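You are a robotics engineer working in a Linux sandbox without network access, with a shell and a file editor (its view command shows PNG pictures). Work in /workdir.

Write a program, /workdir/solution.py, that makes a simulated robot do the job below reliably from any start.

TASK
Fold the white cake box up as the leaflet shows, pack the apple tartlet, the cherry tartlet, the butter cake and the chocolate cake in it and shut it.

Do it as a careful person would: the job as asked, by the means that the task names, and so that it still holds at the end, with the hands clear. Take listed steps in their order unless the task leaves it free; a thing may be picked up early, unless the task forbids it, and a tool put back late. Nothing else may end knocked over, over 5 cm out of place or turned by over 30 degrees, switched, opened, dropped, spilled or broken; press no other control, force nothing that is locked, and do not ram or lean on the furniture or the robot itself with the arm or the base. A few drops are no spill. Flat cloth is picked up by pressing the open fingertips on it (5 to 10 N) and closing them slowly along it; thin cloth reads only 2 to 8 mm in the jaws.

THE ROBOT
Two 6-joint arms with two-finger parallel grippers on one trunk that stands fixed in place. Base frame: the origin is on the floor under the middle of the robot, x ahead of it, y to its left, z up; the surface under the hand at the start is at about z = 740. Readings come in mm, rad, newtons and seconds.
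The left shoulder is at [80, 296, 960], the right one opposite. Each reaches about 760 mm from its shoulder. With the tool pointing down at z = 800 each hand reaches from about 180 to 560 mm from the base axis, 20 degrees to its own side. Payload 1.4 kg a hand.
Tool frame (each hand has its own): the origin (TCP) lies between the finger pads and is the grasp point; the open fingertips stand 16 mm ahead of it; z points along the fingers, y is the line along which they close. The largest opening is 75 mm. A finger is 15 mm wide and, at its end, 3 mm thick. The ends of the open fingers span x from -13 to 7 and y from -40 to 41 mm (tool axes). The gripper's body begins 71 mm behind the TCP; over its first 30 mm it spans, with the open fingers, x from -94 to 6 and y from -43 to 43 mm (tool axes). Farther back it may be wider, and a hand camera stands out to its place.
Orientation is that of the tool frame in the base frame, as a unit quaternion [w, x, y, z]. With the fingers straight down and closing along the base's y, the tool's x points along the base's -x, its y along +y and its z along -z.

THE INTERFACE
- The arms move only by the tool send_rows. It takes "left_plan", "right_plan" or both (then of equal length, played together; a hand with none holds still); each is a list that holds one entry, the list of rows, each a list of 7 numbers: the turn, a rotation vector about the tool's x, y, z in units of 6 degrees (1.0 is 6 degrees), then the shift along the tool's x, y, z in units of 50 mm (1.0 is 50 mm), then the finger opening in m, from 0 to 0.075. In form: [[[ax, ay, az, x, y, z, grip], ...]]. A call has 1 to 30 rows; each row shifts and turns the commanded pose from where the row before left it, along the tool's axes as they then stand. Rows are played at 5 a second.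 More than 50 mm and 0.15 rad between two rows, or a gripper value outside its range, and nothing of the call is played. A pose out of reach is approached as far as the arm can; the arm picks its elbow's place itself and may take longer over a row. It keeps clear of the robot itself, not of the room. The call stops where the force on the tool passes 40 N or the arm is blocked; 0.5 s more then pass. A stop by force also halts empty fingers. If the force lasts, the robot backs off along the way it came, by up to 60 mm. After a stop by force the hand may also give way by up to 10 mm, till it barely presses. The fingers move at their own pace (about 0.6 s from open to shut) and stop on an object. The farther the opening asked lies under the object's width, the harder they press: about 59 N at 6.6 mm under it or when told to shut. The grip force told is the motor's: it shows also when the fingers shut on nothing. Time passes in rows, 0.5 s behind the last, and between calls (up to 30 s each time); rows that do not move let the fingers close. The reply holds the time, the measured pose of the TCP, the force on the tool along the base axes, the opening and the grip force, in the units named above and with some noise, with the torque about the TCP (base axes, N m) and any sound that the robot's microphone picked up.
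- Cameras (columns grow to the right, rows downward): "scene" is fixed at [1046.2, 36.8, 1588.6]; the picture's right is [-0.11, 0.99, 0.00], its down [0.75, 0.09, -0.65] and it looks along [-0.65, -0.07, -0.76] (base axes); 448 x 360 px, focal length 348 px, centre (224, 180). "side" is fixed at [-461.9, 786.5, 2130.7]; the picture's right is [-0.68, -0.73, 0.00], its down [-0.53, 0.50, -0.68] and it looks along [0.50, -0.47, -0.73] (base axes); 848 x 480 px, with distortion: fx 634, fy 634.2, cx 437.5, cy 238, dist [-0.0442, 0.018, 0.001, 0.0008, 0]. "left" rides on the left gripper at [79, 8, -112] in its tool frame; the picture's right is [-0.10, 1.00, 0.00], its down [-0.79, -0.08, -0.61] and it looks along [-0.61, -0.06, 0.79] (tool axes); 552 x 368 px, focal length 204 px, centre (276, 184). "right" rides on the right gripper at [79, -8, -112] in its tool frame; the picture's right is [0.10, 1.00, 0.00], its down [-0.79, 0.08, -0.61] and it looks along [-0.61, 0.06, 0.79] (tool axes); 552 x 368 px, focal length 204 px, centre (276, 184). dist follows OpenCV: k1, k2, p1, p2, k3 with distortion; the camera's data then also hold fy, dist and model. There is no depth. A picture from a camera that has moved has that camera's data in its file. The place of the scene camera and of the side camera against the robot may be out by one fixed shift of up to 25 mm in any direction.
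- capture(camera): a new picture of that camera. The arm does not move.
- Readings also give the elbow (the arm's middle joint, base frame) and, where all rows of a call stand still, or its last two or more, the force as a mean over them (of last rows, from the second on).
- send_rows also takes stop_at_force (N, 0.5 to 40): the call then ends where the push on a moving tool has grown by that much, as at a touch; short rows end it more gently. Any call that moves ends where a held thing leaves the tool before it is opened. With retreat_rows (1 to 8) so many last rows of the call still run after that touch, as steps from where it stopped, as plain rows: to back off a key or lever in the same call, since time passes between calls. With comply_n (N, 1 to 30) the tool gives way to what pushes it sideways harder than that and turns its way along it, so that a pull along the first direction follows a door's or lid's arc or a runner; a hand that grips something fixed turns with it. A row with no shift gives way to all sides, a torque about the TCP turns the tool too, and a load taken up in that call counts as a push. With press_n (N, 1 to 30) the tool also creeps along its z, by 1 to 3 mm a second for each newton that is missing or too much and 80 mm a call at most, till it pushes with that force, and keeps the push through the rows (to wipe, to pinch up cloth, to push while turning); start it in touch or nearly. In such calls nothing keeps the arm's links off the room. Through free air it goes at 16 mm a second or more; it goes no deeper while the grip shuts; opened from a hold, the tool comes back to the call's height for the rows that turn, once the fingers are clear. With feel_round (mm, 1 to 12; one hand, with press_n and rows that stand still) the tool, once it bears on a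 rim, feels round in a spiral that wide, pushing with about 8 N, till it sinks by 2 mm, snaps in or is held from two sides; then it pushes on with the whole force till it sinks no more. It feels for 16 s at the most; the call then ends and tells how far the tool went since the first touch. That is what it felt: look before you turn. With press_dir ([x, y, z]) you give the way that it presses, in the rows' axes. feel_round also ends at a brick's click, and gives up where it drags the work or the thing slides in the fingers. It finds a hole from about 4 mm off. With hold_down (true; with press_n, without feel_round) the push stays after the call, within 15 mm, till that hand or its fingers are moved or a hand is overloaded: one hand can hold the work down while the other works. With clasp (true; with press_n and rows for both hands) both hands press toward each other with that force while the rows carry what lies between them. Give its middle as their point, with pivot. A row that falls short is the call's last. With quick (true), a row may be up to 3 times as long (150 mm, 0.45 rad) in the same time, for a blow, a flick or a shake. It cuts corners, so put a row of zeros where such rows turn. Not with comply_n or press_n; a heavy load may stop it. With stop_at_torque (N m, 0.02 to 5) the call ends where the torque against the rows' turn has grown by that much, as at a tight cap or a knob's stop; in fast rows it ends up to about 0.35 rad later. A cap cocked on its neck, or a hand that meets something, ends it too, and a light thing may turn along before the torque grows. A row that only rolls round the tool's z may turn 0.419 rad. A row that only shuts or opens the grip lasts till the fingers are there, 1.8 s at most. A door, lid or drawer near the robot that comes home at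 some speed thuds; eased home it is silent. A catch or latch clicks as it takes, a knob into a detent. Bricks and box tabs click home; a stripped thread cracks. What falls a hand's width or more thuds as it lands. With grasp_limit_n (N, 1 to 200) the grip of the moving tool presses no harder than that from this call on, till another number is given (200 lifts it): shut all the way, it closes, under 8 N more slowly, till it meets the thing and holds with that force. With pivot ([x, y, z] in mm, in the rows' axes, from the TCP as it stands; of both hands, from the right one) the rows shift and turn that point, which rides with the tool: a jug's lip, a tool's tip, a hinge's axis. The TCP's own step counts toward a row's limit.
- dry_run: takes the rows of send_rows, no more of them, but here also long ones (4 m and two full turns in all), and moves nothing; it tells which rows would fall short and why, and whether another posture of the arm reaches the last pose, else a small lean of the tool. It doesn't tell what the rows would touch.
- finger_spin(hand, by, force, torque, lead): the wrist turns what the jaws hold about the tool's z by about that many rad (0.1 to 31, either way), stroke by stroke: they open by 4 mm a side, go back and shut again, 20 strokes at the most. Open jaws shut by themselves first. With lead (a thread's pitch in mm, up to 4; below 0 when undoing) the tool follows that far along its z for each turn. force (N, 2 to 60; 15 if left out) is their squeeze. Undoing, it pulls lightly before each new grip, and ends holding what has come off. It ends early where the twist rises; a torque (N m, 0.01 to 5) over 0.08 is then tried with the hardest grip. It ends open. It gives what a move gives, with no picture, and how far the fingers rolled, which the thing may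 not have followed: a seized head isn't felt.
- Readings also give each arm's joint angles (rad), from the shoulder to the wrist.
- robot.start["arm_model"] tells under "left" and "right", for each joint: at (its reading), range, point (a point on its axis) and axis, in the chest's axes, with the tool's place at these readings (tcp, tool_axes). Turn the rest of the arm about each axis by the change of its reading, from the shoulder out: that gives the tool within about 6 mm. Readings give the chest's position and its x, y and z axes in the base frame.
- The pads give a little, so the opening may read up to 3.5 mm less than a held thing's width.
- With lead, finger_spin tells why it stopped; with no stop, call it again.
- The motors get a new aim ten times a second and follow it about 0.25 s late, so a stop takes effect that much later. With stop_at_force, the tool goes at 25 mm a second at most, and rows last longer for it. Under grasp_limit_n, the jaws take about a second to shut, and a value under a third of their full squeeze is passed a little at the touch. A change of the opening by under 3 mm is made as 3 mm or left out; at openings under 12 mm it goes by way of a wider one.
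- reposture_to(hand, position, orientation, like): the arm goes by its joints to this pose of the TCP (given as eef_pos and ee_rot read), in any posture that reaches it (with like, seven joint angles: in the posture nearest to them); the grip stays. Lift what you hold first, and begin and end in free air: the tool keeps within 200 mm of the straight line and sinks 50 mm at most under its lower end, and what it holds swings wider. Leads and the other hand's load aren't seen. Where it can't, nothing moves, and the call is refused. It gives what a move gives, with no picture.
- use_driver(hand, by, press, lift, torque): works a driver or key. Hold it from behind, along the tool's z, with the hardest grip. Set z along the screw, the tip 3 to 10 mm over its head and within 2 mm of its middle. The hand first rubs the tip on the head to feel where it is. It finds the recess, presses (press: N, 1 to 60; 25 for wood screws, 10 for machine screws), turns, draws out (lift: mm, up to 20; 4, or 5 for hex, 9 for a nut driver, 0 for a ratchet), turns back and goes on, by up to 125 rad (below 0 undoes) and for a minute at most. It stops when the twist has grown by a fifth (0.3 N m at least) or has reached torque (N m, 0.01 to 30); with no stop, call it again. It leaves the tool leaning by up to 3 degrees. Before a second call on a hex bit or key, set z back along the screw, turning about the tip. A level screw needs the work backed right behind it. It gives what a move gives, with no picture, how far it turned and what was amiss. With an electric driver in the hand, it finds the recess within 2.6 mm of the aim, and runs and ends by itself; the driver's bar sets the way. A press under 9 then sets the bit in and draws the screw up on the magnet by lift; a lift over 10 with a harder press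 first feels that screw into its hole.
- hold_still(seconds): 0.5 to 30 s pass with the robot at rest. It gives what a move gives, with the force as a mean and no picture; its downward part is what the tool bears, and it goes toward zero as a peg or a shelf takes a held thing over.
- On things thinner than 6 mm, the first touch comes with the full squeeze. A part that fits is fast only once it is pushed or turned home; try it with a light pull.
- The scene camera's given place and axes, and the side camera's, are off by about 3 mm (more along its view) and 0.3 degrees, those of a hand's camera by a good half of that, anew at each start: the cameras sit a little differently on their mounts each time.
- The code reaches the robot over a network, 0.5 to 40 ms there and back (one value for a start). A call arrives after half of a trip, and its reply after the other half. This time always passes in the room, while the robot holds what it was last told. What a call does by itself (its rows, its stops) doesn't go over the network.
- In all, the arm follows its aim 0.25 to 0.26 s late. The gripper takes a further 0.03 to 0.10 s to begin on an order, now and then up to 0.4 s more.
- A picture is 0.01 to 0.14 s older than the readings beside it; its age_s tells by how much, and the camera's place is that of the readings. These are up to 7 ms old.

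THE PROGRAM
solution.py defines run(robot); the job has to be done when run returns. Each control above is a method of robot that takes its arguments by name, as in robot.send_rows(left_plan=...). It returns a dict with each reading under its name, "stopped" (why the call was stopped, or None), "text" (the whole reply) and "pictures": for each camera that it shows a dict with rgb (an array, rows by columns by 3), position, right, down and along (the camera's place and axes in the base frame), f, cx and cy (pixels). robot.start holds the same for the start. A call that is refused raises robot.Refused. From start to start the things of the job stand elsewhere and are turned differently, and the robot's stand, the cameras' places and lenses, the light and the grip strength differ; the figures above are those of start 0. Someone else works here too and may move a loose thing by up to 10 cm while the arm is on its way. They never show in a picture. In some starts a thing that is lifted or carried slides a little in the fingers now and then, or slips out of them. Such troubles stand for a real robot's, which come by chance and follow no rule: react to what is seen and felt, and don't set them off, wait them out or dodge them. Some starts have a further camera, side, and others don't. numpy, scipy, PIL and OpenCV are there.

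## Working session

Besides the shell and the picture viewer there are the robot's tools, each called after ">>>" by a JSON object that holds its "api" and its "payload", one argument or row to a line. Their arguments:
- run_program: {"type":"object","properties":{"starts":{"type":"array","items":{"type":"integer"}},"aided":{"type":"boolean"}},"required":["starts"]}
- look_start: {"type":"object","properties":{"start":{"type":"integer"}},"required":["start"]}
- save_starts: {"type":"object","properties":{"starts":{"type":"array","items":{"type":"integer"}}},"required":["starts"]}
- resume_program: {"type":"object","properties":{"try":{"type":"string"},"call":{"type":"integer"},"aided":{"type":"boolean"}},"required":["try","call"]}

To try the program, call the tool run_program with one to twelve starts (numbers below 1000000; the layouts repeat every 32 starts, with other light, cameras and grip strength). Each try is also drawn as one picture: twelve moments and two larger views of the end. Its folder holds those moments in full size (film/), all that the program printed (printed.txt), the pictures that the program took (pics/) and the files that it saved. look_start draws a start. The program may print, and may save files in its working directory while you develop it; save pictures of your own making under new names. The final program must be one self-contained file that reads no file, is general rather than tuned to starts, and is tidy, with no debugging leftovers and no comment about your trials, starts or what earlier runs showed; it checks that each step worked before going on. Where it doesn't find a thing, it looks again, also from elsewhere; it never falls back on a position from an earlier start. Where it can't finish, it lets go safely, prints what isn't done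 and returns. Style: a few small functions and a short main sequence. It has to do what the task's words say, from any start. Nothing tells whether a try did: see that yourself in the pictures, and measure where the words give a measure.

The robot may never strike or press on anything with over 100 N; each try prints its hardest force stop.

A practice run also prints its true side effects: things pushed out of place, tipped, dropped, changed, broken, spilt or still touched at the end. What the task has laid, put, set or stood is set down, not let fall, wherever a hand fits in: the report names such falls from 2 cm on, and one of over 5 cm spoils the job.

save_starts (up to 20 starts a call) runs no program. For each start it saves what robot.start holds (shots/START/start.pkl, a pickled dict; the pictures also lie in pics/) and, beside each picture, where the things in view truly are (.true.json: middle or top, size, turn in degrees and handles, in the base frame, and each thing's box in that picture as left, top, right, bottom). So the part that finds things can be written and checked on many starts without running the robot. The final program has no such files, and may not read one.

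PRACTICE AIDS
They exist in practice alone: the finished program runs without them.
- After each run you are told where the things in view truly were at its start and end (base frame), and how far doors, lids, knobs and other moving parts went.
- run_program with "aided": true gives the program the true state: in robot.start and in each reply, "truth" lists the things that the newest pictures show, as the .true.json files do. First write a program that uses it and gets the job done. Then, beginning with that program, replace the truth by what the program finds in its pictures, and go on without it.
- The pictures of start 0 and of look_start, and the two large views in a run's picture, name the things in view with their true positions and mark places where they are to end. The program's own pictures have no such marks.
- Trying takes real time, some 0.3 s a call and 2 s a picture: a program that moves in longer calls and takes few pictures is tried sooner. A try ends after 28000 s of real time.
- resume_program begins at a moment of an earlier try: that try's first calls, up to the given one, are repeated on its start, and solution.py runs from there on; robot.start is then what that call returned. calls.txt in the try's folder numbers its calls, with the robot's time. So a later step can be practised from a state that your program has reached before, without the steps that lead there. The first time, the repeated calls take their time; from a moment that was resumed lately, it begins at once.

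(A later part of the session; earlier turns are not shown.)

```bash
cd /workdir && tools/R 057
```

```text
46 steps 16 moves 13 stops 0 short 1 [246 close_front tabs: the tabs have not clicked] [307 close_front tabs: the tabs have not clicked] [379 close_front tabs: the tabs have not clicked] [430 close_front tabs: no way to roll the front wall over] [473 close_front tabs: the tabs have not clicked] [524 close_front tabs: the box is not as expected] [561 close_front tabs: no way to roll the front wall over] | Not done: close front tabs .. Not done: shut lid
79 steps 23 moves 9 stops 0 short 0 [241 close_front tabs: the tabs have not clicked] [470 fold_flap flap: no good place for the box] [488 fold_flap flap: no good place for the box] [500 fold_flap flap: no good place for the box] [515 fold_flap flap: no good place for the box] [528 fold_flap flap: no good place for the box] [540 fold_flap flap: no good place for the box] [554 fold_flap flap: no good place for the box] | Not done: fold flap flap .. Not done: shut lid
112 steps 24 moves 7 stops 0 short 0 [377 fold_flap flap: no good place for the box] [392 fold_flap flap: no good place for the box] [404 fold_flap flap: no good place for the box] [416 fold_flap flap: no good place for the box] [428 fold_flap flap: no good place for the box] [442 fold_flap flap: no good place for the box] | 
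145 steps 23 moves 7 stops 0 short 0 [024 pry right side: only -0.6] [433 fold_flap flap: no good place for the box] [449 fold_flap flap: no good place for the box] [464 fold_flap flap: no good place for the box] [477 fold_flap flap: no good place for the box] | 
178 steps 16 moves 7 stops 1 short 1 [251 close_front tabs: the tabs have not clicked] [316 close_front tabs: an arm was stopped] [373 close_front tabs: the tabs have not clicked] [428 close_front tabs: the tabs have not clicked] [486 close_front tabs: the tabs have not clicked] [539 close_front tabs: the right arm was stopped on its way] [560 close_front tabs: the tabs have not clicked] | Not done: close front tabs .. Not done: shut lid
211 steps 19 moves 6 stops 0 short 0 [109 tuck right front ear: only 61.9] | 
245 steps 29 moves 4 stops 1 short 0 [023 pry right side: an arm was stopped] [276 pry right wing: only 5.4] [304 pry right wing: only 5.4] [406 fold_flap flap: no good place for the box] [421 fold_flap flap: no good place for the box] [433 fold_flap flap: no good place for the box] [445 fold_flap flap: no good place for the box] [504 pack cakes: not all four cakes are to be seen] [553 pack cakes: not all four cakes are to be seen] [602 pack cakes: not all four cakes are to be seen] [652 pack cakes: not all four cakes are to be seen] [700 pack cakes: not all four cakes are to be seen] [748 pack cakes: not all four cakes are to be | Not done: pack cakes .. Not done: shut lid
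278 steps 18 moves 11 stops 0 short 0  | 
314 steps 18 moves 4 stops 0 short 0  | 
348 steps 19 moves 6 stops 0 short 1 [148 tuck left front ear: only 61.9] [184 tuck left back ear: only 61.9] [204 tuck left back ear: the box is not as expected] [276 close_front tabs: the tabs have not clicked] [328 close_front tabs: the tabs have not clicked] [391 close_front tabs: no good place for the box] [425 tip_forward front: no good place for the box] [440 close_front tabs: an arm was stopped] [468 close_front tabs: no good place for the box] [501 close_front tabs: the tabs have not clicked] | Not done: close front tabs .. Not done: shut lid
383 steps 18 moves 10 stops 3 short 0 [075 bend right side: an arm was stopped] [102 bend right side: an arm was stopped] [300 close_front tabs: the tabs have not clicked] [374 close_front tabs: no good place for the box] [409 close_front tabs: the tabs have not clicked] [461 close_front tabs: the tabs have not clicked] [515 close_front tabs: an arm was stopped] [545 close_front tabs: no way to roll the front wall over] [587 close_front tabs: the tabs have not clicked] | Not done: close front tabs .. Not done: shut lid
386 steps 24 moves 6 stops 1 short 0 [229 close_front tabs: an arm was stopped] [565 shut lid: the lid is not to be seen] [617 shut lid: the lid is not to be seen] [682 shut lid: the flap does not go in] [745 shut lid: the lid is not to be seen] [806 shut lid: the flap does not go in] | 
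```

```bash
cd /workdir && wc -l src/*.py && cat src/h_fold.py
```

```text
  128 src/a_geo.py
   74 src/b_box.py
  164 src/c_arm.py
  173 src/d_vis.py
  111 src/dbg.py
  238 src/e_rig.py
  101 src/f_find.py
  250 src/g_plan.py
  257 src/h_fold.py
   98 src/i_pack.py
  123 src/j_shut.py
   61 src/k_main.py
 1778 total


# For sides and wings: the points of the edge to take, where to hold for prying and for bending, and places that suit.
FLAPS = {'side': ([(134, y) for y in (0, 30, -30, 55, -55)], [(103, y) for y in (0, -35, 35)],
                  list(itertools.product((-15, -40), (0, -45, 45))), [(400, 0, -90)]),
         'wing': ([(121.5, y) for y in (190, 176, 210)], [(99, 190), (99, 165)],
                  list(itertools.product((-15, -45), (135, 170, 205))), [(345, 0, -90)])}


CHILDREN = {side: [name for name in PANELS if PANELS[name][0] == side] for side in SIDES}


def rubbing(rig, panel, states, roll):
    """Ways for the inner face of one finger to take a point of a panel's edge along through the states."""
    hand, kind = panel.split()
    width, out = 45, np.cross(Z, PANELS[panel][2])
    frames = [panel_poses(np.eye(4), {**rig.angles, **angles})[panel] for angles in states]
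    picks = np.unique(np.linspace(0, len(states) - 1, 2 + len(states) // 15).astype(int))
    scenes = {k: rig.scene([panel] if roll > 10 else PANELS, **states[k]) for k in picks}
    finger = unit(Z + np.tan(np.radians(roll)) * out)
    along = np.array([F[:3, :3] @ out for F in frames])
    past = np.cross(finger, along) @ PANELS[panel][2]
    inward = -np.where(past[:, None] > 0, along, finger)
    for (cost, (x, y)), lean, flip in itertools.product(enumerate(FLAPS[kind][0]), (0, -15, 15, -30, 30, -42, 42), (1, -1)):
        R = facing(np.tan(np.radians(roll)) * Z - out, -Z, lean, flip)
        arc = np.array([apply(F, [SIGN[hand] * x, y, -SKIN]) for F in frames])
        first = min((arc[0, 2] - 5 * abs(R[2, 0])) / finger[2], 12)
        overlap = np.interp(np.maximum.accumulate(past), (0, 0.4), (first, 12 - 5 * abs(R[2, 0])))
        tips = arc + overlap[:, None] * inward
        foot, *path = (tool_at(tip, R, TIP - flip * width / 2 * Y) for tip in [[*(tips[0] + 13 * out)[:2], 5 * abs(R[2, 0])], *tips])
        stations = [(pose(14 * out + 30 * Z) @ path[0], 0), (foot, 0)] + [(path[k], k) for k in scenes]
        for arm in rig.arms * (rig.inland(apply(rig.box, tips[0] + 13 * out)) > 0):
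            yield arm, abs(lean) / 4 + cost, [(rig.box @ T, width, scenes[k]) for T, k in stations], foot, path, out, along


def engage(rig, option, force, down):
    """Feel for the table beside the panel's edge, and bring the fingertip against the edge. Returns its path, set to the table's height as felt."""
    arm, _, stations, foot, path, out, _ = option
    rig.travel(arm, *stations[0][:2])
    rig.look(arm)
    steer(rig, arm, [(pose(up * Z) @ foot, -press * Z) for up, press in ((18, 0), (9, 0), (4, 0), (1, 1), (0, 3), (0, 5), (0, 5))])
    felt = apply(arm.true(), TIP)[2] - apply(arm.true(arm.aim), TIP)[2]; log('   felt', felt)
    path = [pose(felt * Z) @ T for T in path]
    steer(rig, arm, [(pose(off * out) @ path[0], -inward * out - down * Z) for off, inward in (
        (12, 0), (11, 0), (7, 1), (3, 1.5), *((0, inward) for inward in np.linspace(1.5, force, 4)))]); peek(rig, 'edge', arm)
    return path


def pry(rig, panel):
    """Hold a panel down and tip the rest of the blank up by the opposite edge, so that the panel stays a little raised."""
    hand, kind = panel.split()
    s, other, (_, spots, _, wishes) = SIGN[hand], f'{OPPOSITE[hand]} {kind}', FLAPS[kind]
    states = [{'roll': -s * by, panel: by} for by in np.r_[0:6:0.75, 6:43:2]]
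    option = held_down(rig, 'pry up the ' + panel, lambda: rubbing(rig, other, states, 8), [(s * x, y) for x, y in spots], 26, wishes, states, Y)
    arm, *_, out, along = option
    path = engage(rig, option, 7, 3)
    steer(rig, arm, list(zip(path, 1.2 * np.cross(PANELS[panel][2], -along) - 7 * along))); peek(rig, 'top', arm)
    down = path[:12:-1]
    steer(rig, arm, [(T, -press * out) for T, press in zip(down, np.linspace(6, 2, len(down)))]
          + [(pose(off * out + up * Z) @ path[12], NO_PUSH) for off, up in ((0, -2), (4, -2), (10, -2), (20, -2), (20, 10))])
    let_go(rig); peek(rig, 'pried', arm)
    rig.expect({panel: 5, other: rig.angles.get(other, 0)}, 5)
    inspect(rig, panel)


def bend(rig, panel):
    """Push a raised panel over with a fingertip, well past upright, and let its crease set there."""
    hand, kind = panel.split()
    (_, _, spots, wishes), now, top, force = FLAPS[kind], rig.angles[panel], 150 if kind == 'side' else 155, 4.3
    bends = np.r_[np.arange(now, 40, 2.5), np.arange(top, max(40, now), -4)[::-1]]
    option = held_down(rig, 'bend the ' + panel, lambda: rubbing(rig, panel, [{panel: a} for a in bends], 25), [(SIGN[hand] * x, y) for x, y in spots], 26, wishes, crease=Y)
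    arm, *_, out, along = option
    normal = np.cross(PANELS[panel][2], along)
    ways = normal * np.interp(bends, (65, 90), (1, 1.33))[:, None] - along * np.interp(bends, (9, 65), (1.5, 0))[:, None]
    taut = np.interp(bends, (now, 1 + abs(now) / KEEPS), (np.interp(now, (15, 40), (1, 0.2)), 1))
    path = engage(rig, option, np.interp(now, (10, 30, 50), (5.5, 2.5, 1)), np.interp(now, (8, 14), (2, 0)))
    cuts = np.unique(np.r_[0, np.searchsorted(bends, (60, 90, 115, 133)), len(bends)])
    for start, end in zip(cuts, cuts[1:]):
        for k in (start, end - 1, end - 1):
            steer(rig, arm, list(zip(path[k:end], force * (taut[:, None] * ways)[k:end])))
            lag = arm.lag(rig.box[:3, :3] @ normal[end - 1]); log('   at', bends[end - 1], 'force', force, 'lag', lag)
            force = max(force + 0.6 * lag, 4.3 if bends[end - 1] < 110 else 3.8)
            # At the end a side's ears come up against the flat walls; more force would bend them outward.
            if lag < 1.5 or (kind == 'side' and end == len(bends)):
                break
    peek(rig, f'bent {force:.1f}', arm)
    rig.wait(6)
    rest = KEEPS * top
    back = np.flatnonzero(bends > rest - 8)[::-2]
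    steer(rig, arm, [(path[k], force * ways[k] * max(0, bends[k] - rest) / (top - rest)) for k in back]
          + [(pose(off * out + up * Z) @ path[back[-1]], NO_PUSH) for off, up in ((6, 4), (12, 15), (15, 30), (15, 45))])
    let_go(rig); peek(rig, 'set', arm)
    rig.expect({panel: 83 if kind == 'side' else rest, **dict.fromkeys(CHILDREN.get(panel, ()), -2)}, 8)
    inspect(rig, panel, *CHILDREN.get(panel, ()))


def tuck(rig, ear):
    """Pinch an ear and twist it in, well past square, and let its crease set there."""
    side, s = PANELS[ear][0], SIGN[ear.split()[0]]
    upright = min(rig.angles[side], 90)
    spots = list(itertools.product((0, -60 * s), (-150, -100, -45, 0, 45, 100, 150, 200)))
    now, leans = {**rig.angles, side: min(rig.angles[side], 86)}, [a + b for a in (-90, 90) for b in (0, -10, 10, -20, 20, -30, 30)]
    ways = lambda: ((arm, cost + (156 - top) / 2, *rest) for top in (156, 151, 105)[:2 + (now[ear] < -5)] for ahead in (10, 30, 50)
                    for arm, cost, *rest in pinching(rig, ear, [(112, 102), (109, 115)], leans, sweep({**now, ear: now[ear] + ahead}, {ear: top})))
    grasp = held_down(rig, 'fold the ' + ear, ways, spots, 14, [(390, 0, -105), (340, 0, -10)])
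    arm, first, top = grasp[0], grasp[5][0][ear], grasp[5][-1][ear]
    pinch(rig, grasp)
    follow(rig, grasp, {ear: top}); peek(rig, 'bent', arm)
    rig.wait(6)
    follow(rig, grasp, {ear: max(KEEPS * top, first)})
    release(rig, arm, STRADDLE + max(0, first - KEEPS * top))
    let_go(rig); peek(rig, 'folded', arm)
    rig.expect({ear: KEEPS * top, side: upright}, 2)
    rig.look(arm, (2, 1))


def tip_forward(rig, front):
    """Hold the front wall down and tip the box up by a side, so that the wall stays raised."""
    states = sweep({**rig.angles, front: 0}, {'pitch': 46, front: 46})
    ways = lambda: (way for hand in SIGN for way in pinching(rig, hand + ' side', [(110, 20), (110, 45), (110, 58)], range(-50, 51, 10), states, states[0]))
    grasp = held_down(rig, 'tip the box forward', ways, list(itertools.product((0, -35, 35, -68, 68), (-108,))), 20, [(480, 0, -70), (420, 0, -50), (400, 0, -25)], states)
    arm = grasp[0]
    rig.expect({front: 0}, 2)
    pinch(rig, grasp)
    follow(rig, grasp, {'pitch': 46, front: 46}, push=3 * Z); peek(rig, 'tipped', arm)
    rig.wait(4)
    follow(rig, grasp, {'pitch': 27, front: 27}, push=Z)
    let_go(rig)
    follow(rig, grasp, {'pitch': 0})
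    release(rig, arm); peek(rig, 'down', arm)
    rig.expect({front: 18}, 8)
    inspect(rig, front)


CHAIN = 'front', 'top', 'inner'


def rolling(state, x, R, flip):
    """The back of one finger behind the inner wall's edge, while the other opens to come down outside: pose, push, opening."""
    F, total = panel_poses(np.eye(4), state)['inner'], sum(state.values())
    roll, width = turn(X, np.interp(state['front'], (45, 90), (6, 0))), np.interp(total, (110, 145), (12, 48))
    finger = roll @ unit([0, 0.21, 1])
    inward = F[:3, 1] if np.cross(finger, F[:3, 1])[0] > 0 else -finger
    tip = apply(F, [x, -174.5 if x else -171.5, -SKIN]) + ((17 if x else 14) - 5 * abs(R[2, 0])) * inward
    force = np.interp(total, (45, 103, 115, 190, 195), (2.6, 2.2, 4.6, 5.4, 7))
    return tool_at(tip, roll @ R, TIP + flip * (width / 2 + 2) * Y), force * (F[:3, 2] + np.interp(total, (55, 85), (1, 0)) * F[:3, 1]), width


def straddling(state, x, R, flip):
    """A finger on either side of a wall that has been rolled over before: pose, push, opening."""
    width, edge = np.interp(state['front'], (55, 90), (75, 56)), apply(panel_poses(np.eye(4), state)['front'], [x, -121, -SKIN])
    return tool_at([x, edge[1], np.clip(edge[2] - 10, 5, 25)], R, TIP - flip * width / 2 * Y), 4 * Y, width


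def closing(rig, hand, states):
    """Ways to take the front wall through the states with the hand set like that, and then to stand astride it on the floor."""
    scenes = {k: rig.scene(('floor', *CHAIN), **states[k]) for k in np.linspace(0, len(states) - 1, 7).astype(int)}
    for x, lean, flip in itertools.product((0, 45, -45), (0, -15, 15, -30, 30, -40, 40), (1, -1)):
        R = facing(Y, -Z, lean, flip)
        rows = [(T, min(1, k / 5) * push, width) for k, state in enumerate(states) for T, push, width in [hand(state, x, R, flip)]]
        home = tool_at([x, -70.5, 3.5 + 5 * abs(R[2, 0])], R)
        stations = [(pose([0, -14, up]) @ rows[0][0], 0) for up in (42, 0)] + [(rows[k][0], k) for k in scenes] + [(home, len(rows) - 1)]
        for arm in rig.arms:
            yield arm, abs(lean) / 4, [(rig.box @ T, rows[k][2], scenes[k], rig.box[:3, :3] @ rows[k][1]) for T, k in stations], rows, home


def roll_over(rig):
    """Push the front wall up and the inner wall over the ears, and squeeze the two together."""
    now = [rig.angles.get(name, 0) for name in CHAIN]
    hand, stops = (rolling, [(min(now[0] + 18, 90), 7, 6), (90, 7, 6), (90, 90, 10), (90, 90, 25)]) if sum(now[1:]) < 75 else (straddling, [(90, 0, 0)])
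    states = sweep(*(dict(zip(CHAIN, np.maximum(stop, now))) for stop in [now, *stops]), step=3.5)
    spots = list(itertools.product((-40, -20, 0, 20, 40), (20, 42)))
    arm, _, stations, rows, home = held_down(rig, 'roll the front wall over', lambda: closing(rig, hand, states), spots, 17, [(400, -30, -45), (400, 0, -25)], crease=X)
    rig.travel(arm, *stations[0][:2])
    rig.look(arm); peek(rig, 'behind', arm)
    steer(rig, arm, [(pose([0, y, z]) @ rows[0][0], *rows[0][1:]) for y, z in ((-14, 27), (-14, 12), (-14, 0), (-10, 0), (-5, 0))] + rows); peek(rig, 'rolled', arm)
    top = (rows[-1][0] - home)[2, 3]
    steer(rig, arm, [(pose([0, 13, up]) @ home, [0, 2, -force], 36) for up, force in [(top, 8)] * 2 + [(up, 9) for up in np.linspace(top, 0, 12)] + [(0, 3)]]); peek(rig, 'down', arm)
    steer(rig, arm, [(pose(max(w - 10, 0) / 2 * Y) @ home, [0, 2, -1], w) for w in (32, 28, 24, 20, 16, 12, 8, 4, 0, 0, 0)]); peek(rig, 'squeezed', arm)
    let_go(rig)
    rig.expect(dict.fromkeys(CHAIN, 90), 1)
    return arm, home


def seat(rig, arm, home):
    """Grip the double wall lightly and push down, so that one finger drags the inner wall along, till both tabs have clicked."""
    force = min(26, arm.strength(arm.aim, -Z))
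    for up in (8, 8, 12, 8, 12, 8):
        T = pose(up * Z) @ home
        if rig.clicks < 2:
            steer(rig, arm, [(T, NO_PUSH, 13)] * 3, grasp_limit_n=200)
            steer(rig, arm, [(T, -part * force * Z, 0) for part in (0, 0, 0, 0, 0, 0, 0.2, 0.4, 0.6, 0.8, 0.9, 1, 1, 1, 0.7, 0.4, 0.2, 0, 0)], grasp_limit_n=12); peek(rig, 'seated', arm)
    steer(rig, arm, [(pose(up * Z) @ home, NO_PUSH, w) for up, w in ((8, 13), (8, 18), (10, 24), (25, 24), (40, 24), (55, 24), (68, 24))], grasp_limit_n=200); peek(rig, f'standing {rig.clicks}', arm)


def locking(rig):
    """Ways to set the shut fingertips crosswise on the front wall."""
    scene = rig.scene(DOUBLE)
    for arm, x, lean, flip in itertools.product(rig.arms, (0, 35, -35), range(-30, 31, 10), (1, -1)):
        T = tool_at([x, -68, 50], turn(Y, lean) @ facing(X, -Z, 0, flip))
        force = min(30, arm.strength(arm.joints(rig.box @ T), -Z))
        yield arm, abs(lean) / 3 + abs(x) / 10 + 30 - force, [(rig.box @ pose(up * Z) @ T, 0, scene) for up in (40, 0)], T, force


def lock(rig, tabs):
    """Press on top of the front wall, so that its tabs go right home."""
    arm, _, stations, T, force = arrange(rig, 'press the tabs home', lambda least: first(rig.ranked(locking(rig), least=least)), [(400, -30, -45)])
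    rig.make_room(rig.other(arm))
    rig.travel(arm, *stations[0][:2])
    rig.look(arm)
    steer(rig, arm, [(pose(up * Z) @ T, NO_PUSH) for up in (30, 20, 12, 6, 2)] + [(T, -part * force * Z) for part in (0.1, 0.25, 0.45, 0.65, 0.85, 1)]); peek(rig, 'pressed', arm)
    rig.wait(3)
    steer(rig, arm, [(pose(up * Z) @ T, -part * force * Z) for up, part in ((0, 0.6), (0, 0.3), (0, 0), (15, 0), (40, 0))]); peek(rig, f'locked {rig.clicks}', arm)
    rig.look(arm, (2, 1))
    rig.angles[tabs] += 1


def close_front(rig, tabs):
    """Make the front wall double, with its tabs in their slots."""
    arm, home = roll_over(rig)
    seat(rig, arm, home)
    rig.angles[tabs] = min(rig.clicks, 2)
    if rig.clicks < 2:
        raise Trouble('the tabs have not clicked')
    rig.look(arm, (4, 2))


def braced(rig, holds, state):
    """The holds, checked also against where the other hand takes the box."""
    scene = rig.scene(DOUBLE, **state)
    return [(arm, cost, stations + [(*stations[2][:2], scene)], *rest) for arm, cost, stations, *rest in holds]


def fold_flap(rig, flap):
    """One hand tips the box by its front wall so that the other can take the flap by one end, stand the lid up with it, and fold it."""
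    tipped = {**rig.angles, 'pitch': 26}
    states = sweep(tipped, {'pitch': 0, 'back': 50}, {'back': 90}, {'back': 55}, {flap: 114})
    ways = lambda: (way for s in (1, -1) for way in pinching(rig, flap, [(-s * 56, 285)], s * np.arange(40, 111, 10), states, tipped, 60))
    holds = lambda _: braced(rig, pinching(rig, 'front', [(x, 95, 3.5) for x in (0, 55, -55)], range(-45, 46, 15), sweep(rig.angles, tipped)), {'back': 90, 'lid': 10})
    grasp, hold = arrange(rig, 'fold the flap', lambda least: best_pair(rig, ways(), holds, least), [(390, 0, -75), (400, 0, -45), (400, 0, -15)], states)
    arm = grasp[0]
    rig.make_room(arm)
    pinch(rig, hold)
    follow(rig, hold, {'pitch': 28}, push=-1.5 * Z); peek(rig, 'tipped', hold[0])
    carried(rig, hold); log('   carried', rig.place, rig.angles['pitch'])
    pinch(rig, grasp, look=False)
    follow(rig, grasp, {'pitch': 0, 'back': 50}, {'back': 92}, push=2, helper=hold); peek(rig, 'upright', arm)
    rig.wait(6)
    follow(rig, grasp, {'back': 55}, helper=hold)
    follow(rig, grasp, {flap: 114}, push=-1.2); peek(rig, 'bent', arm)
    rig.wait(4)
    follow(rig, grasp, {flap: 65})
    release(rig, arm); peek(rig, 'free', arm)
    carried(rig, hold)
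    release(rig, hold[0])
    rig.expect({'back': 40}, 8)
    survey(rig, ['back', flap])
```

```bash
cd /workdir && cat src/a_geo.py src/b_box.py src/c_arm.py
```

```text
import collections
import contextlib
import functools
import itertools
import re

import cv2
import numpy as np
from scipy.sparse.csgraph import dijkstra
from scipy.spatial import KDTree
from scipy.spatial.distance import cdist

# Lengths are in mm, angles in degrees (joints: rad), forces in N. Poses are 4 x 4 matrices;
# the arm's kinematics and the distances also take stacks of them.
TABLE = 740.0
X, Y, Z = EYE = np.eye(3)
DOWN = np.diag([-1.0, 1, -1])
TIP = np.array([1.0, 0, 16])


class Trouble(Exception):
    """A step did not work out."""


def rot(v):
    return cv2.Rodrigues(np.asarray(v, float))[0]


def rotvec(R):
    return cv2.Rodrigues(np.ascontiguousarray(R))[0].ravel()


def turn(axis, degrees):
    return rot(np.radians(degrees) * np.asarray(axis, float))


def pose(p, R=EYE):
    T = np.eye(4)
    T[:3, :3], T[:3, 3] = R, p
    return T


def on_table(x, y, yaw=0):
    return pose([x, y, TABLE], turn(Z, yaw))


def swing(point, axis, degrees):
    """The motion that turns about an axis through a point."""
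    R = turn(axis, degrees)
    return pose((EYE - R) @ point, R)


def inv(T):
    return pose(-T[:3, :3].T @ T[:3, 3], T[:3, :3].T)


def apply(T, points):
    return np.asarray(points) @ T[:3, :3].T + T[:3, 3]


def nudge(T, v):
    return T @ pose(v[:3], rot(np.radians(v[3:6])))


def gap(A, B):
    """The nudge that takes pose A to pose B."""
    D = inv(A) @ B
    return np.r_[D[:3, 3], np.degrees(rotvec(D[:3, :3]))]


def line(A, B, step=15.0, angle=5.0):
    d = gap(A, B)
    n = int(max(np.linalg.norm(d[:3]) / step, np.linalg.norm(d[3:]) / angle)) + 1
    return [nudge(A, d * (k + 1) / n) for k in range(n)]


def square(M):
    u, _, vt = np.linalg.svd(np.array(M, float))
    return u @ vt


def unit(v):
    return np.asarray(v, float) / np.linalg.norm(v)


def wrap(degrees):
    return (degrees + 180) % 360 - 180


def tool_at(place, R, tip=TIP):
    """The tool's pose with orientation R and its point tip at the place given."""
    return pose(np.asarray(place, float) - R @ tip, R)


def backed(T, by):
    return T @ pose([0, 0, -by])


def block(T, low, high):
    """An obstacle: the cuboid between two corners in the frame T."""
    low, high = np.array(low, float), np.array(high, float)
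    return np.c_[inv(T @ pose((low + high) / 2))[:3], (high - low) / 2]


def moved(T, balls):
    """Balls (x, y, z, radius) taken along by a pose."""
    return balls @ np.swapaxes(T * np.c_[np.ones((4, 3)), [0, 0, 0, 1]], -1, -2) + T[..., None, :, 3] * [1, 1, 1, 0]


def room(balls, blocks):
    """Least distance between balls and blocks."""
    blocks, balls = np.float32(blocks).reshape(-1, 3, 5), np.float32(balls)
    x, y, z = (np.abs(balls[..., :3] @ blocks[:, k, :3].T + blocks[:, k, 3]) - blocks[:, k, 4] for k in range(3))
    deep = np.maximum(np.maximum(x, y), z)
    far = np.sqrt(sum(np.maximum(d, 0) ** 2 for d in (x, y, z))) + np.minimum(deep, 0)
    return (far - balls[..., 3:]).min((-1, -2), initial=1e3)


def apart(balls, others):
    """Least distance between two sets of balls."""
    far = cdist(balls[..., :3].reshape(-1, 3), others[:, :3]) - others[:, 3]
    return (far.min(1, initial=1e3).reshape(balls.shape[:-1]) - balls[..., 3]).min(-1)


def screwed(twist, angles):
    """The turns by these angles (rad) about the axis of a twist matrix."""
    angles = np.asarray(angles)[..., None, None]
    return np.eye(twist.shape[-1]) + np.sin(angles) * twist + (1 - np.cos(angles)) * (twist @ twist)
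# The blank in its own frame: origin under the middle of the floor, x to the right side, y to the lid.
def mirrored(half):
    return half + [(-x, y) for x, y in half[::-1]]


def blank():
    """Each panel's parent, a point and the axis of its crease, and its outline."""
    panels = {
        'floor': (None, None, None, mirrored([(86.5, -74), (86.5, 74)])),
        'front': ('floor', -74 * Y, -X, mirrored([(86.5, -121), (86.5, -74)])),
        'top': ('front', -121 * Y, -X, mirrored([(83.5, -128), (83.5, -121)])),
        'inner': ('top', -128 * Y, -X, mirrored([(30, -171.5), (31, -174.5), (64, -174.5), (65, -171.5), (81.3, -171.5), (83.7, -128)])),
        'back': ('floor', 74 * Y, X, mirrored([(86.5, 74), (86.5, 120.7)])),
        'lid': ('back', 120.7 * Y, X, mirrored([(83, 120.7), (83, 259)])),
        'flap': ('lid', 259 * Y, X, mirrored([(77.5, 259), (66, 297.5)])),
    }
    for hand, s in SIGN.items():
        side = hand + ' side'
        for name, parent, point, axis, outline in (
            (side, 'floor', s * 86.5 * X, -s * Y, [(86.5, -70.7), (134, -70.7), (134, 70.7), (86.5, 70.7)]),
            (hand + ' front ear', side, -70.7 * Y, -X, [(88.5, -129.5), (122, -129.5), (132, -111), (132, -70.7), (88.5, -70.7)]),
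            (hand + ' back ear', side, 70.7 * Y, X, [(89, 70.7), (132, 70.7), (132, 105), (122, 124), (89, 124)]),
            (hand + ' wing', 'lid', s * 82 * X, -s * Y, [(82, 124.5), (98, 133.5), (111, 150), (121.5, 170), (121.5, 237), (82, 252)]),
        ):
            panels[name] = parent, point, axis, [(s * x, y) for x, y in outline][::s]
    return panels


SIGN = {'right': 1, 'left': -1}
OPPOSITE = {'right': 'left', 'left': 'right'}
PANELS = blank()
SIDES, WINGS = ([f'{hand} {kind}' for hand in SIGN] for kind in ('side', 'wing'))
SLOTS = [[(s * 47.5 + a, -67 + b) for a, b in ((-18.3, -2.2), (-18.3, 2.2), (18.3, 2.2), (18.3, -2.2))] for s in (1, -1)]
SKIN = 1.5
MOVES = 'dx', 'dy', 'lift', 'spin', 'roll', 'pitch'


def panel_poses(box, state):
    """A state holds the creases' angles, and how the floor is moved from its place: dx, dy, lift, spin, roll (right end up), pitch (back end up)."""
    dx, dy, lift, spin, roll, pitch = (state.get(key, 0) for key in MOVES)
    poses = {'floor': box @ pose([dx, dy, lift + SKIN], turn(Z, spin)) @ swing(-86.5 * np.sign(roll) * X, -Y, roll) @ swing(-74 * np.sign(pitch) * Y, X, pitch)}
    for name, (parent, point, axis, _) in PANELS.items():
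        if parent:
            poses[name] = poses[parent] @ swing(point, axis, state.get(name, 0))
    return poses


def sweep(*stops, step=5.0):
    """The states on the way through the stops; each stop names only what changes."""
    states = [stops[0]]
    for stop in stops[1:]:
        last = states[-1]
        change = {key: stop[key] - last.get(key, 0) for key in stop}
        n = int(max(abs(by) / (3 if key in MOVES[:3] else 1) for key, by in change.items()) / step) + 1
        states += [{**last, **{key: stop[key] - by * (n - 1 - k) / n for key, by in change.items()}} for k in range(n)]
    return states


def bricks():
    """The panels as blocks in the flat blank. A wing tapers, so it takes three."""
    for name, (_, point, _, outline) in PANELS.items():
        s = np.sign(outline[0][0])
        for corners in [[(s * 82, a), (s * x, b)] for x, a, b in ((94, 127, 250), (107, 138, 245), (121.5, 160, 240))] if 'wing' in name else [outline]:
            yield name, block(np.eye(4), [*np.min(corners, 0), -SKIN], [*np.max(corners, 0), SKIN])


BRICK_NAMES, BRICKS = (np.array(column) for column in zip(*bricks()))


def panel_blocks(box, angles):
    poses = {name: inv(T) for name, T in panel_poses(box, angles).items()}
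    return np.dstack([BRICKS[:, :, :4] @ [poses[name] for name in BRICK_NAMES], BRICKS[:, :, 4]])


def finger_balls():
    balls = []
    for h, thick in ((1, 2.2), (8, 3.7), (16, 5.4), (25, 7.3), (35, 9.5), (47, 15), (60, 23), (72, 28)):
        for x in np.linspace(6 - thick / 2, min(-4 - h, 30 - 1.6 * h) + thick / 2, 2 + h // 14):
            balls += [(x, s * thick / 2, 16 - h, thick / 2) for s in (1, -1)]
    return np.array(balls)


FINGERS = finger_balls()
HAND = np.array([(79, 0, -112, 24), (42, 0, -115, 12), (12, 0, -115, 12), (-44, -38, -125, 27), (-44, 38, -125, 27), (-44, 0, -140, 34)]
                + [(x, y, -82, 17) for x in (-78, -44, -10) for y in (-28, 0, 28)], float)
JAWS = np.array([(x, s * y, z, 12) for s in (1, -1) for x, y, z in ((-86, 52, -56), (-45, 52, -42), (-4, 56, -52), (-5, 44, 8))], float)
# The links' balls: how far along the link from its joint, how far out from it, radius.
LINKS = {3: np.array([(70, 0, 34), (60, 70, 34), (83, 72, 34), (0, 0, 48)]),
         2: np.array([(213, 11, 39), (156, 27, 33), (100, 35, 38), (28, 44, 79)]),
         1: np.array([(along, 0, 42) for along in (200, 150, 100, 50, 0)])}
NO_LOAD = np.zeros((0, 4))
STAND = [block(np.eye(4), (-90, -430, 790), (165, 430, 851)), block(np.eye(4), (-120, -80, 0), (60, 80, 1600))]


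class Arm:
    """One arm: its kinematics, how far it truly is from its readings, and the rows that steer it."""

    # The unknown errors: joint offsets, sag per N m, play of the wrist, gain of two joints, base pose,
    # camera mount, and what is left over at a single picture.
    SPREAD = np.r_[1, 1.5, 1.5, 2.5, 2.5, 4, 0.07, 0.1, 0.3, 0.4, 0.3, 1.0, 0.5, 4, 4, 4, 0.6, 1, 0.3, np.repeat([1.7, 0.2, 0.9, 0.2], 3)]
    TYPICAL = np.r_[np.zeros(6), 0.03, 0.05, 0.5, 0.5, 0.25, np.zeros(20)]
    STIFFNESS = np.array([80, 80, 80, 10, 10, 10])
    MASS = np.array([0, 1.5, 1.0, 0.47, 0.37, 0.55])
    FRICTION = np.radians([0.18, 0.7, 0.5, 0.33, 0.38, 0.42])
    DROOP = np.radians([0, 0.3, -0.3, 0, 0, 0])

    def __init__(self, start, name):
        model = start['arm_model'][name]
        self.name = name
        self.used = [i for i, a in enumerate(model['axis']) if np.any(a)]
        chest = pose(start['chest position'], square(start['chest axes']).T)
        self.at, self.range, point, axis = (np.array(model[k], float)[self.used] for k in ('at', 'range', 'point', 'axis'))
        self.point, self.axis = apply(chest, point), np.array([chest[:3, :3] @ unit(a) for a in axis])
        self.point[4] = self.point[5] + self.axis[5] * (self.axis[5] @ (self.point[4] - self.point[5]))
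        self.tool = chest @ pose(model['tcp'], square(model['tool_axes']).T)
        self.twist = np.array([np.r_[np.c_[np.cross(EYE, a), np.cross(p, a)], np.zeros((1, 4))] for p, a in zip(self.point, self.axis)])
        self.shells = {joint: np.c_[self.point[joint] + link[:, :2] @ [along, np.cross(along, self.axis[joint])], link[:, 2]]
                       for joint, link in LINKS.items() for along in [unit(self.point[joint + 1] - self.point[joint])]}
        self.errors = self.TYPICAL.copy()
        self.hear(start)
        self.rebase()
        self.grip, self.load = self.width, NO_LOAD

    def links(self, q):
        """How each link has moved from where the model has it."""
        return list(itertools.accumulate(np.moveaxis(screwed(self.twist, q - self.at), -3, 0), np.matmul))

    def chain(self, q):
        """The tool's pose as it is read."""
        return self.links(q)[5] @ self.tool

    def solve(self, T):
        """The joint angles for a pose, not checked against their ranges."""
        (across, bend, roll), hats = self.axis[[1, 4, 5]], self.twist[:, :3, :3]
        out, M = hats[1] @ Z, T @ inv(self.tool)
        flat = lambda v: v @ out + 1j * v[..., 2]
        wrist = M[..., :3, :] @ np.r_[self.point[4], 1] - self.point[0]
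        yaw = np.arctan2(wrist @ across, wrist @ out) * self.axis[0, 2]
        back = screwed(hats[0], -yaw)
        R = back @ M[..., :3, :3]
        tilt = (np.arccos(roll @ across) - np.arccos(np.clip(R @ roll @ across, -1, 1))) * np.sign(hats[4] @ roll @ across)
        pitch = np.angle(flat(screwed(hats[4], tilt) @ roll) / flat(R @ roll))
        rest = screwed(hats[4], -tilt) @ screwed(hats[1], -pitch) @ R @ bend
        spin = np.arctan2(rest @ hats[4].T @ roll, rest @ bend)
        shoulder, upper, fore, last = flat(np.diff(self.point[:5], axis=0))
        reach = flat((back @ wrist[..., None])[..., 0]) - shoulder - last * np.exp(-1j * pitch)
        fold = np.arccos(np.clip((abs(reach) ** 2 - abs(upper) ** 2 - abs(fore) ** 2) / (2 * abs(upper * fore)), -1, 1)) + np.angle(fore / upper)
        lift = np.angle((upper + fore * np.exp(-1j * fold)) / reach)
        return np.angle(np.exp(1j * (self.at + np.stack([yaw, lift, fold, pitch - lift - fold, tilt, spin], -1))))

    def slack(self, q):
        """Degrees left to the nearest joint limit or to a stretched elbow."""
        return np.degrees(np.minimum(np.minimum(q - self.range[:, 0], self.range[:, 1] - q).min(-1), q[..., 2] - 0.45))

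    def levers(self, q, masses, way):
        """The torque on each joint, in N m, of forces along one direction at points (x, y, z, 1) times their size that ride on the links."""
        links = np.stack(self.links(q), -3)
        beyond = np.flip(np.cumsum(np.flip(links @ masses[..., None], -3), -3), -3)
        R, local = links[..., :3, :3], beyond[..., :3, :] - links[..., :3, 3:] * beyond[..., 3:, :]
        speeds = self.twist[:, :3, :3] @ (np.swapaxes(R, -1, -2) @ local) + self.twist[:, :3, 3:] * beyond[..., 3:, :]
        return (R @ speeds)[..., 0] @ way / 1000

    def bend(self, q, x):
        """How far the joints truly are from their readings q, given the errors x."""
        middles = np.r_[(self.point[:-1] + self.point[1:]) / 2, [apply(self.tool, [-40, 0, -100])]]
        load = self.levers(q, self.MASS[:, None] * np.c_[middles, np.ones(6)], -9.81 * Z)
        d = x[:6] + np.r_[0, x[6:10], 0] * load + np.r_[x[11], 0, 0, 0, x[12], 0] * (q - [0.5, 0, 0, 0, 1.57, 0])
        d[..., 3] += x[10] * np.tanh(load[..., 3] / 0.05)
        return np.radians(d)

    def base(self, x):
        return nudge(pose(self.point[0]), x[13:19]) @ pose(-self.point[0])

    def true(self, q=None, x=None):
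        """Where the tool truly is at the readings q."""
        q, x = self.q if q is None else q, self.errors if x is None else x
        return nudge(self.base(x) @ self.chain(q + self.bend(q, x)), x[25:31])

    def joints(self, T):
        """The readings at which the tool truly is at T."""
        x = self.errors
        real = self.solve(inv(self.base(x)) @ T @ inv(nudge(np.eye(4), x[25:31])))
        return real - self.bend(real, x)

    def balls(self, q, width, T=None):
        """As balls: the fingers with their load, the hand, the links, and all with the room that the robot keeps for open fingers."""
        T, links = self.true(q) if T is None else T, self.links(q)
        fingers = np.r_[FINGERS + np.outer(np.sign(FINGERS[:, 1]), [0, width / 2, 0, 0]), self.load]
        hand, rest = moved(T, HAND), np.concatenate([moved(links[joint], shell) for joint, shell in self.shells.items()], -2)
        return moved(T, fingers), hand, rest, np.concatenate([moved(T, JAWS), hand, rest], -2)

    def leaning(self, place, lean, yaw, way=0):
        """The orientation for fingers at a place, turned by yaw, that lean toward the arm's base or by way beside it."""
        away = np.degrees(np.arctan2(*(place - self.point[0])[1::-1]))
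        return turn(turn(Z, away + way) @ Y, -lean) @ turn(Z, away + yaw) @ DOWN

    def hear(self, reply):
        w, *v = reply[self.name + '_ee_rot']
        self.read = pose(reply[self.name + '_eef_pos'], rot(2 * np.arctan2(np.linalg.norm(v), w) * unit(v)))
        self.q = (np.array(reply[self.name + '_joint angles'])[self.used] + self.solve(self.read)) / 2
        self.width, self.force = reply[self.name + '_width'], np.array(reply[self.name + '_force'])

    def rebase(self):
        self.sent, self.aim, self.beyond, self.lead = self.read, self.q, self.q, np.zeros(6)

    def settle(self):
        """In free air: if the joints are not where they were sent, work out again what the robot was last told."""
        astray = np.any(np.abs(self.q - self.aim) > 2 * self.FRICTION + 0.006)
        if astray:
            self.sent = self.chain(self.q + self.lead * self.FRICTION - self.DROOP)
        return astray

    def give(self, q, push):
        """How far the joints must be sent beyond q for the tips to push as asked."""
        return self.levers(q, np.outer(np.arange(6) == 5, [*apply(self.tool, TIP), 1]), push) / self.STIFFNESS

    def lag(self, way):
        """The push along a direction that the tips lack to reach their aim."""
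        give = self.give(self.q, way)
        return (give * self.STIFFNESS) @ (self.aim - self.q) / (give ** 2 @ self.STIFFNESS)

    def strength(self, q, way):
        """The hardest push along a direction for which the robot does not yet take the arm for blocked."""
        give = self.give(q, way)
        change = self.chain(q + give) - self.chain(q)
        return np.min([0.17 / np.abs(give).max(-1), 135 / np.linalg.norm(change[..., 3], axis=-1), 0.4 / np.linalg.norm(change[..., :3], axis=(-1, -2))], 0)

    def row(self, q, grip, push):
        """The row that takes the joints to q. It leads them by what friction holds back and by the push."""
        q = np.clip(q, *self.range.T)
        self.lead = np.clip(self.lead + (q - self.aim) / 0.006, -1, 1)
        self.aim, self.beyond, self.grip = q, q + self.give(q, push), grip
        d = gap(self.sent, self.chain(np.clip(self.beyond + self.lead * self.FRICTION - self.DROOP, *self.range.T)))
        d /= max(1, np.linalg.norm(d[:3]) / 49, np.linalg.norm(d[3:]) / 8.5)
        self.sent = nudge(self.sent, d)
        return [*map(float, d[3:] / 6), *map(float, d[:3] / 50), float(np.clip(grip, 0, 75) / 1000)]
```

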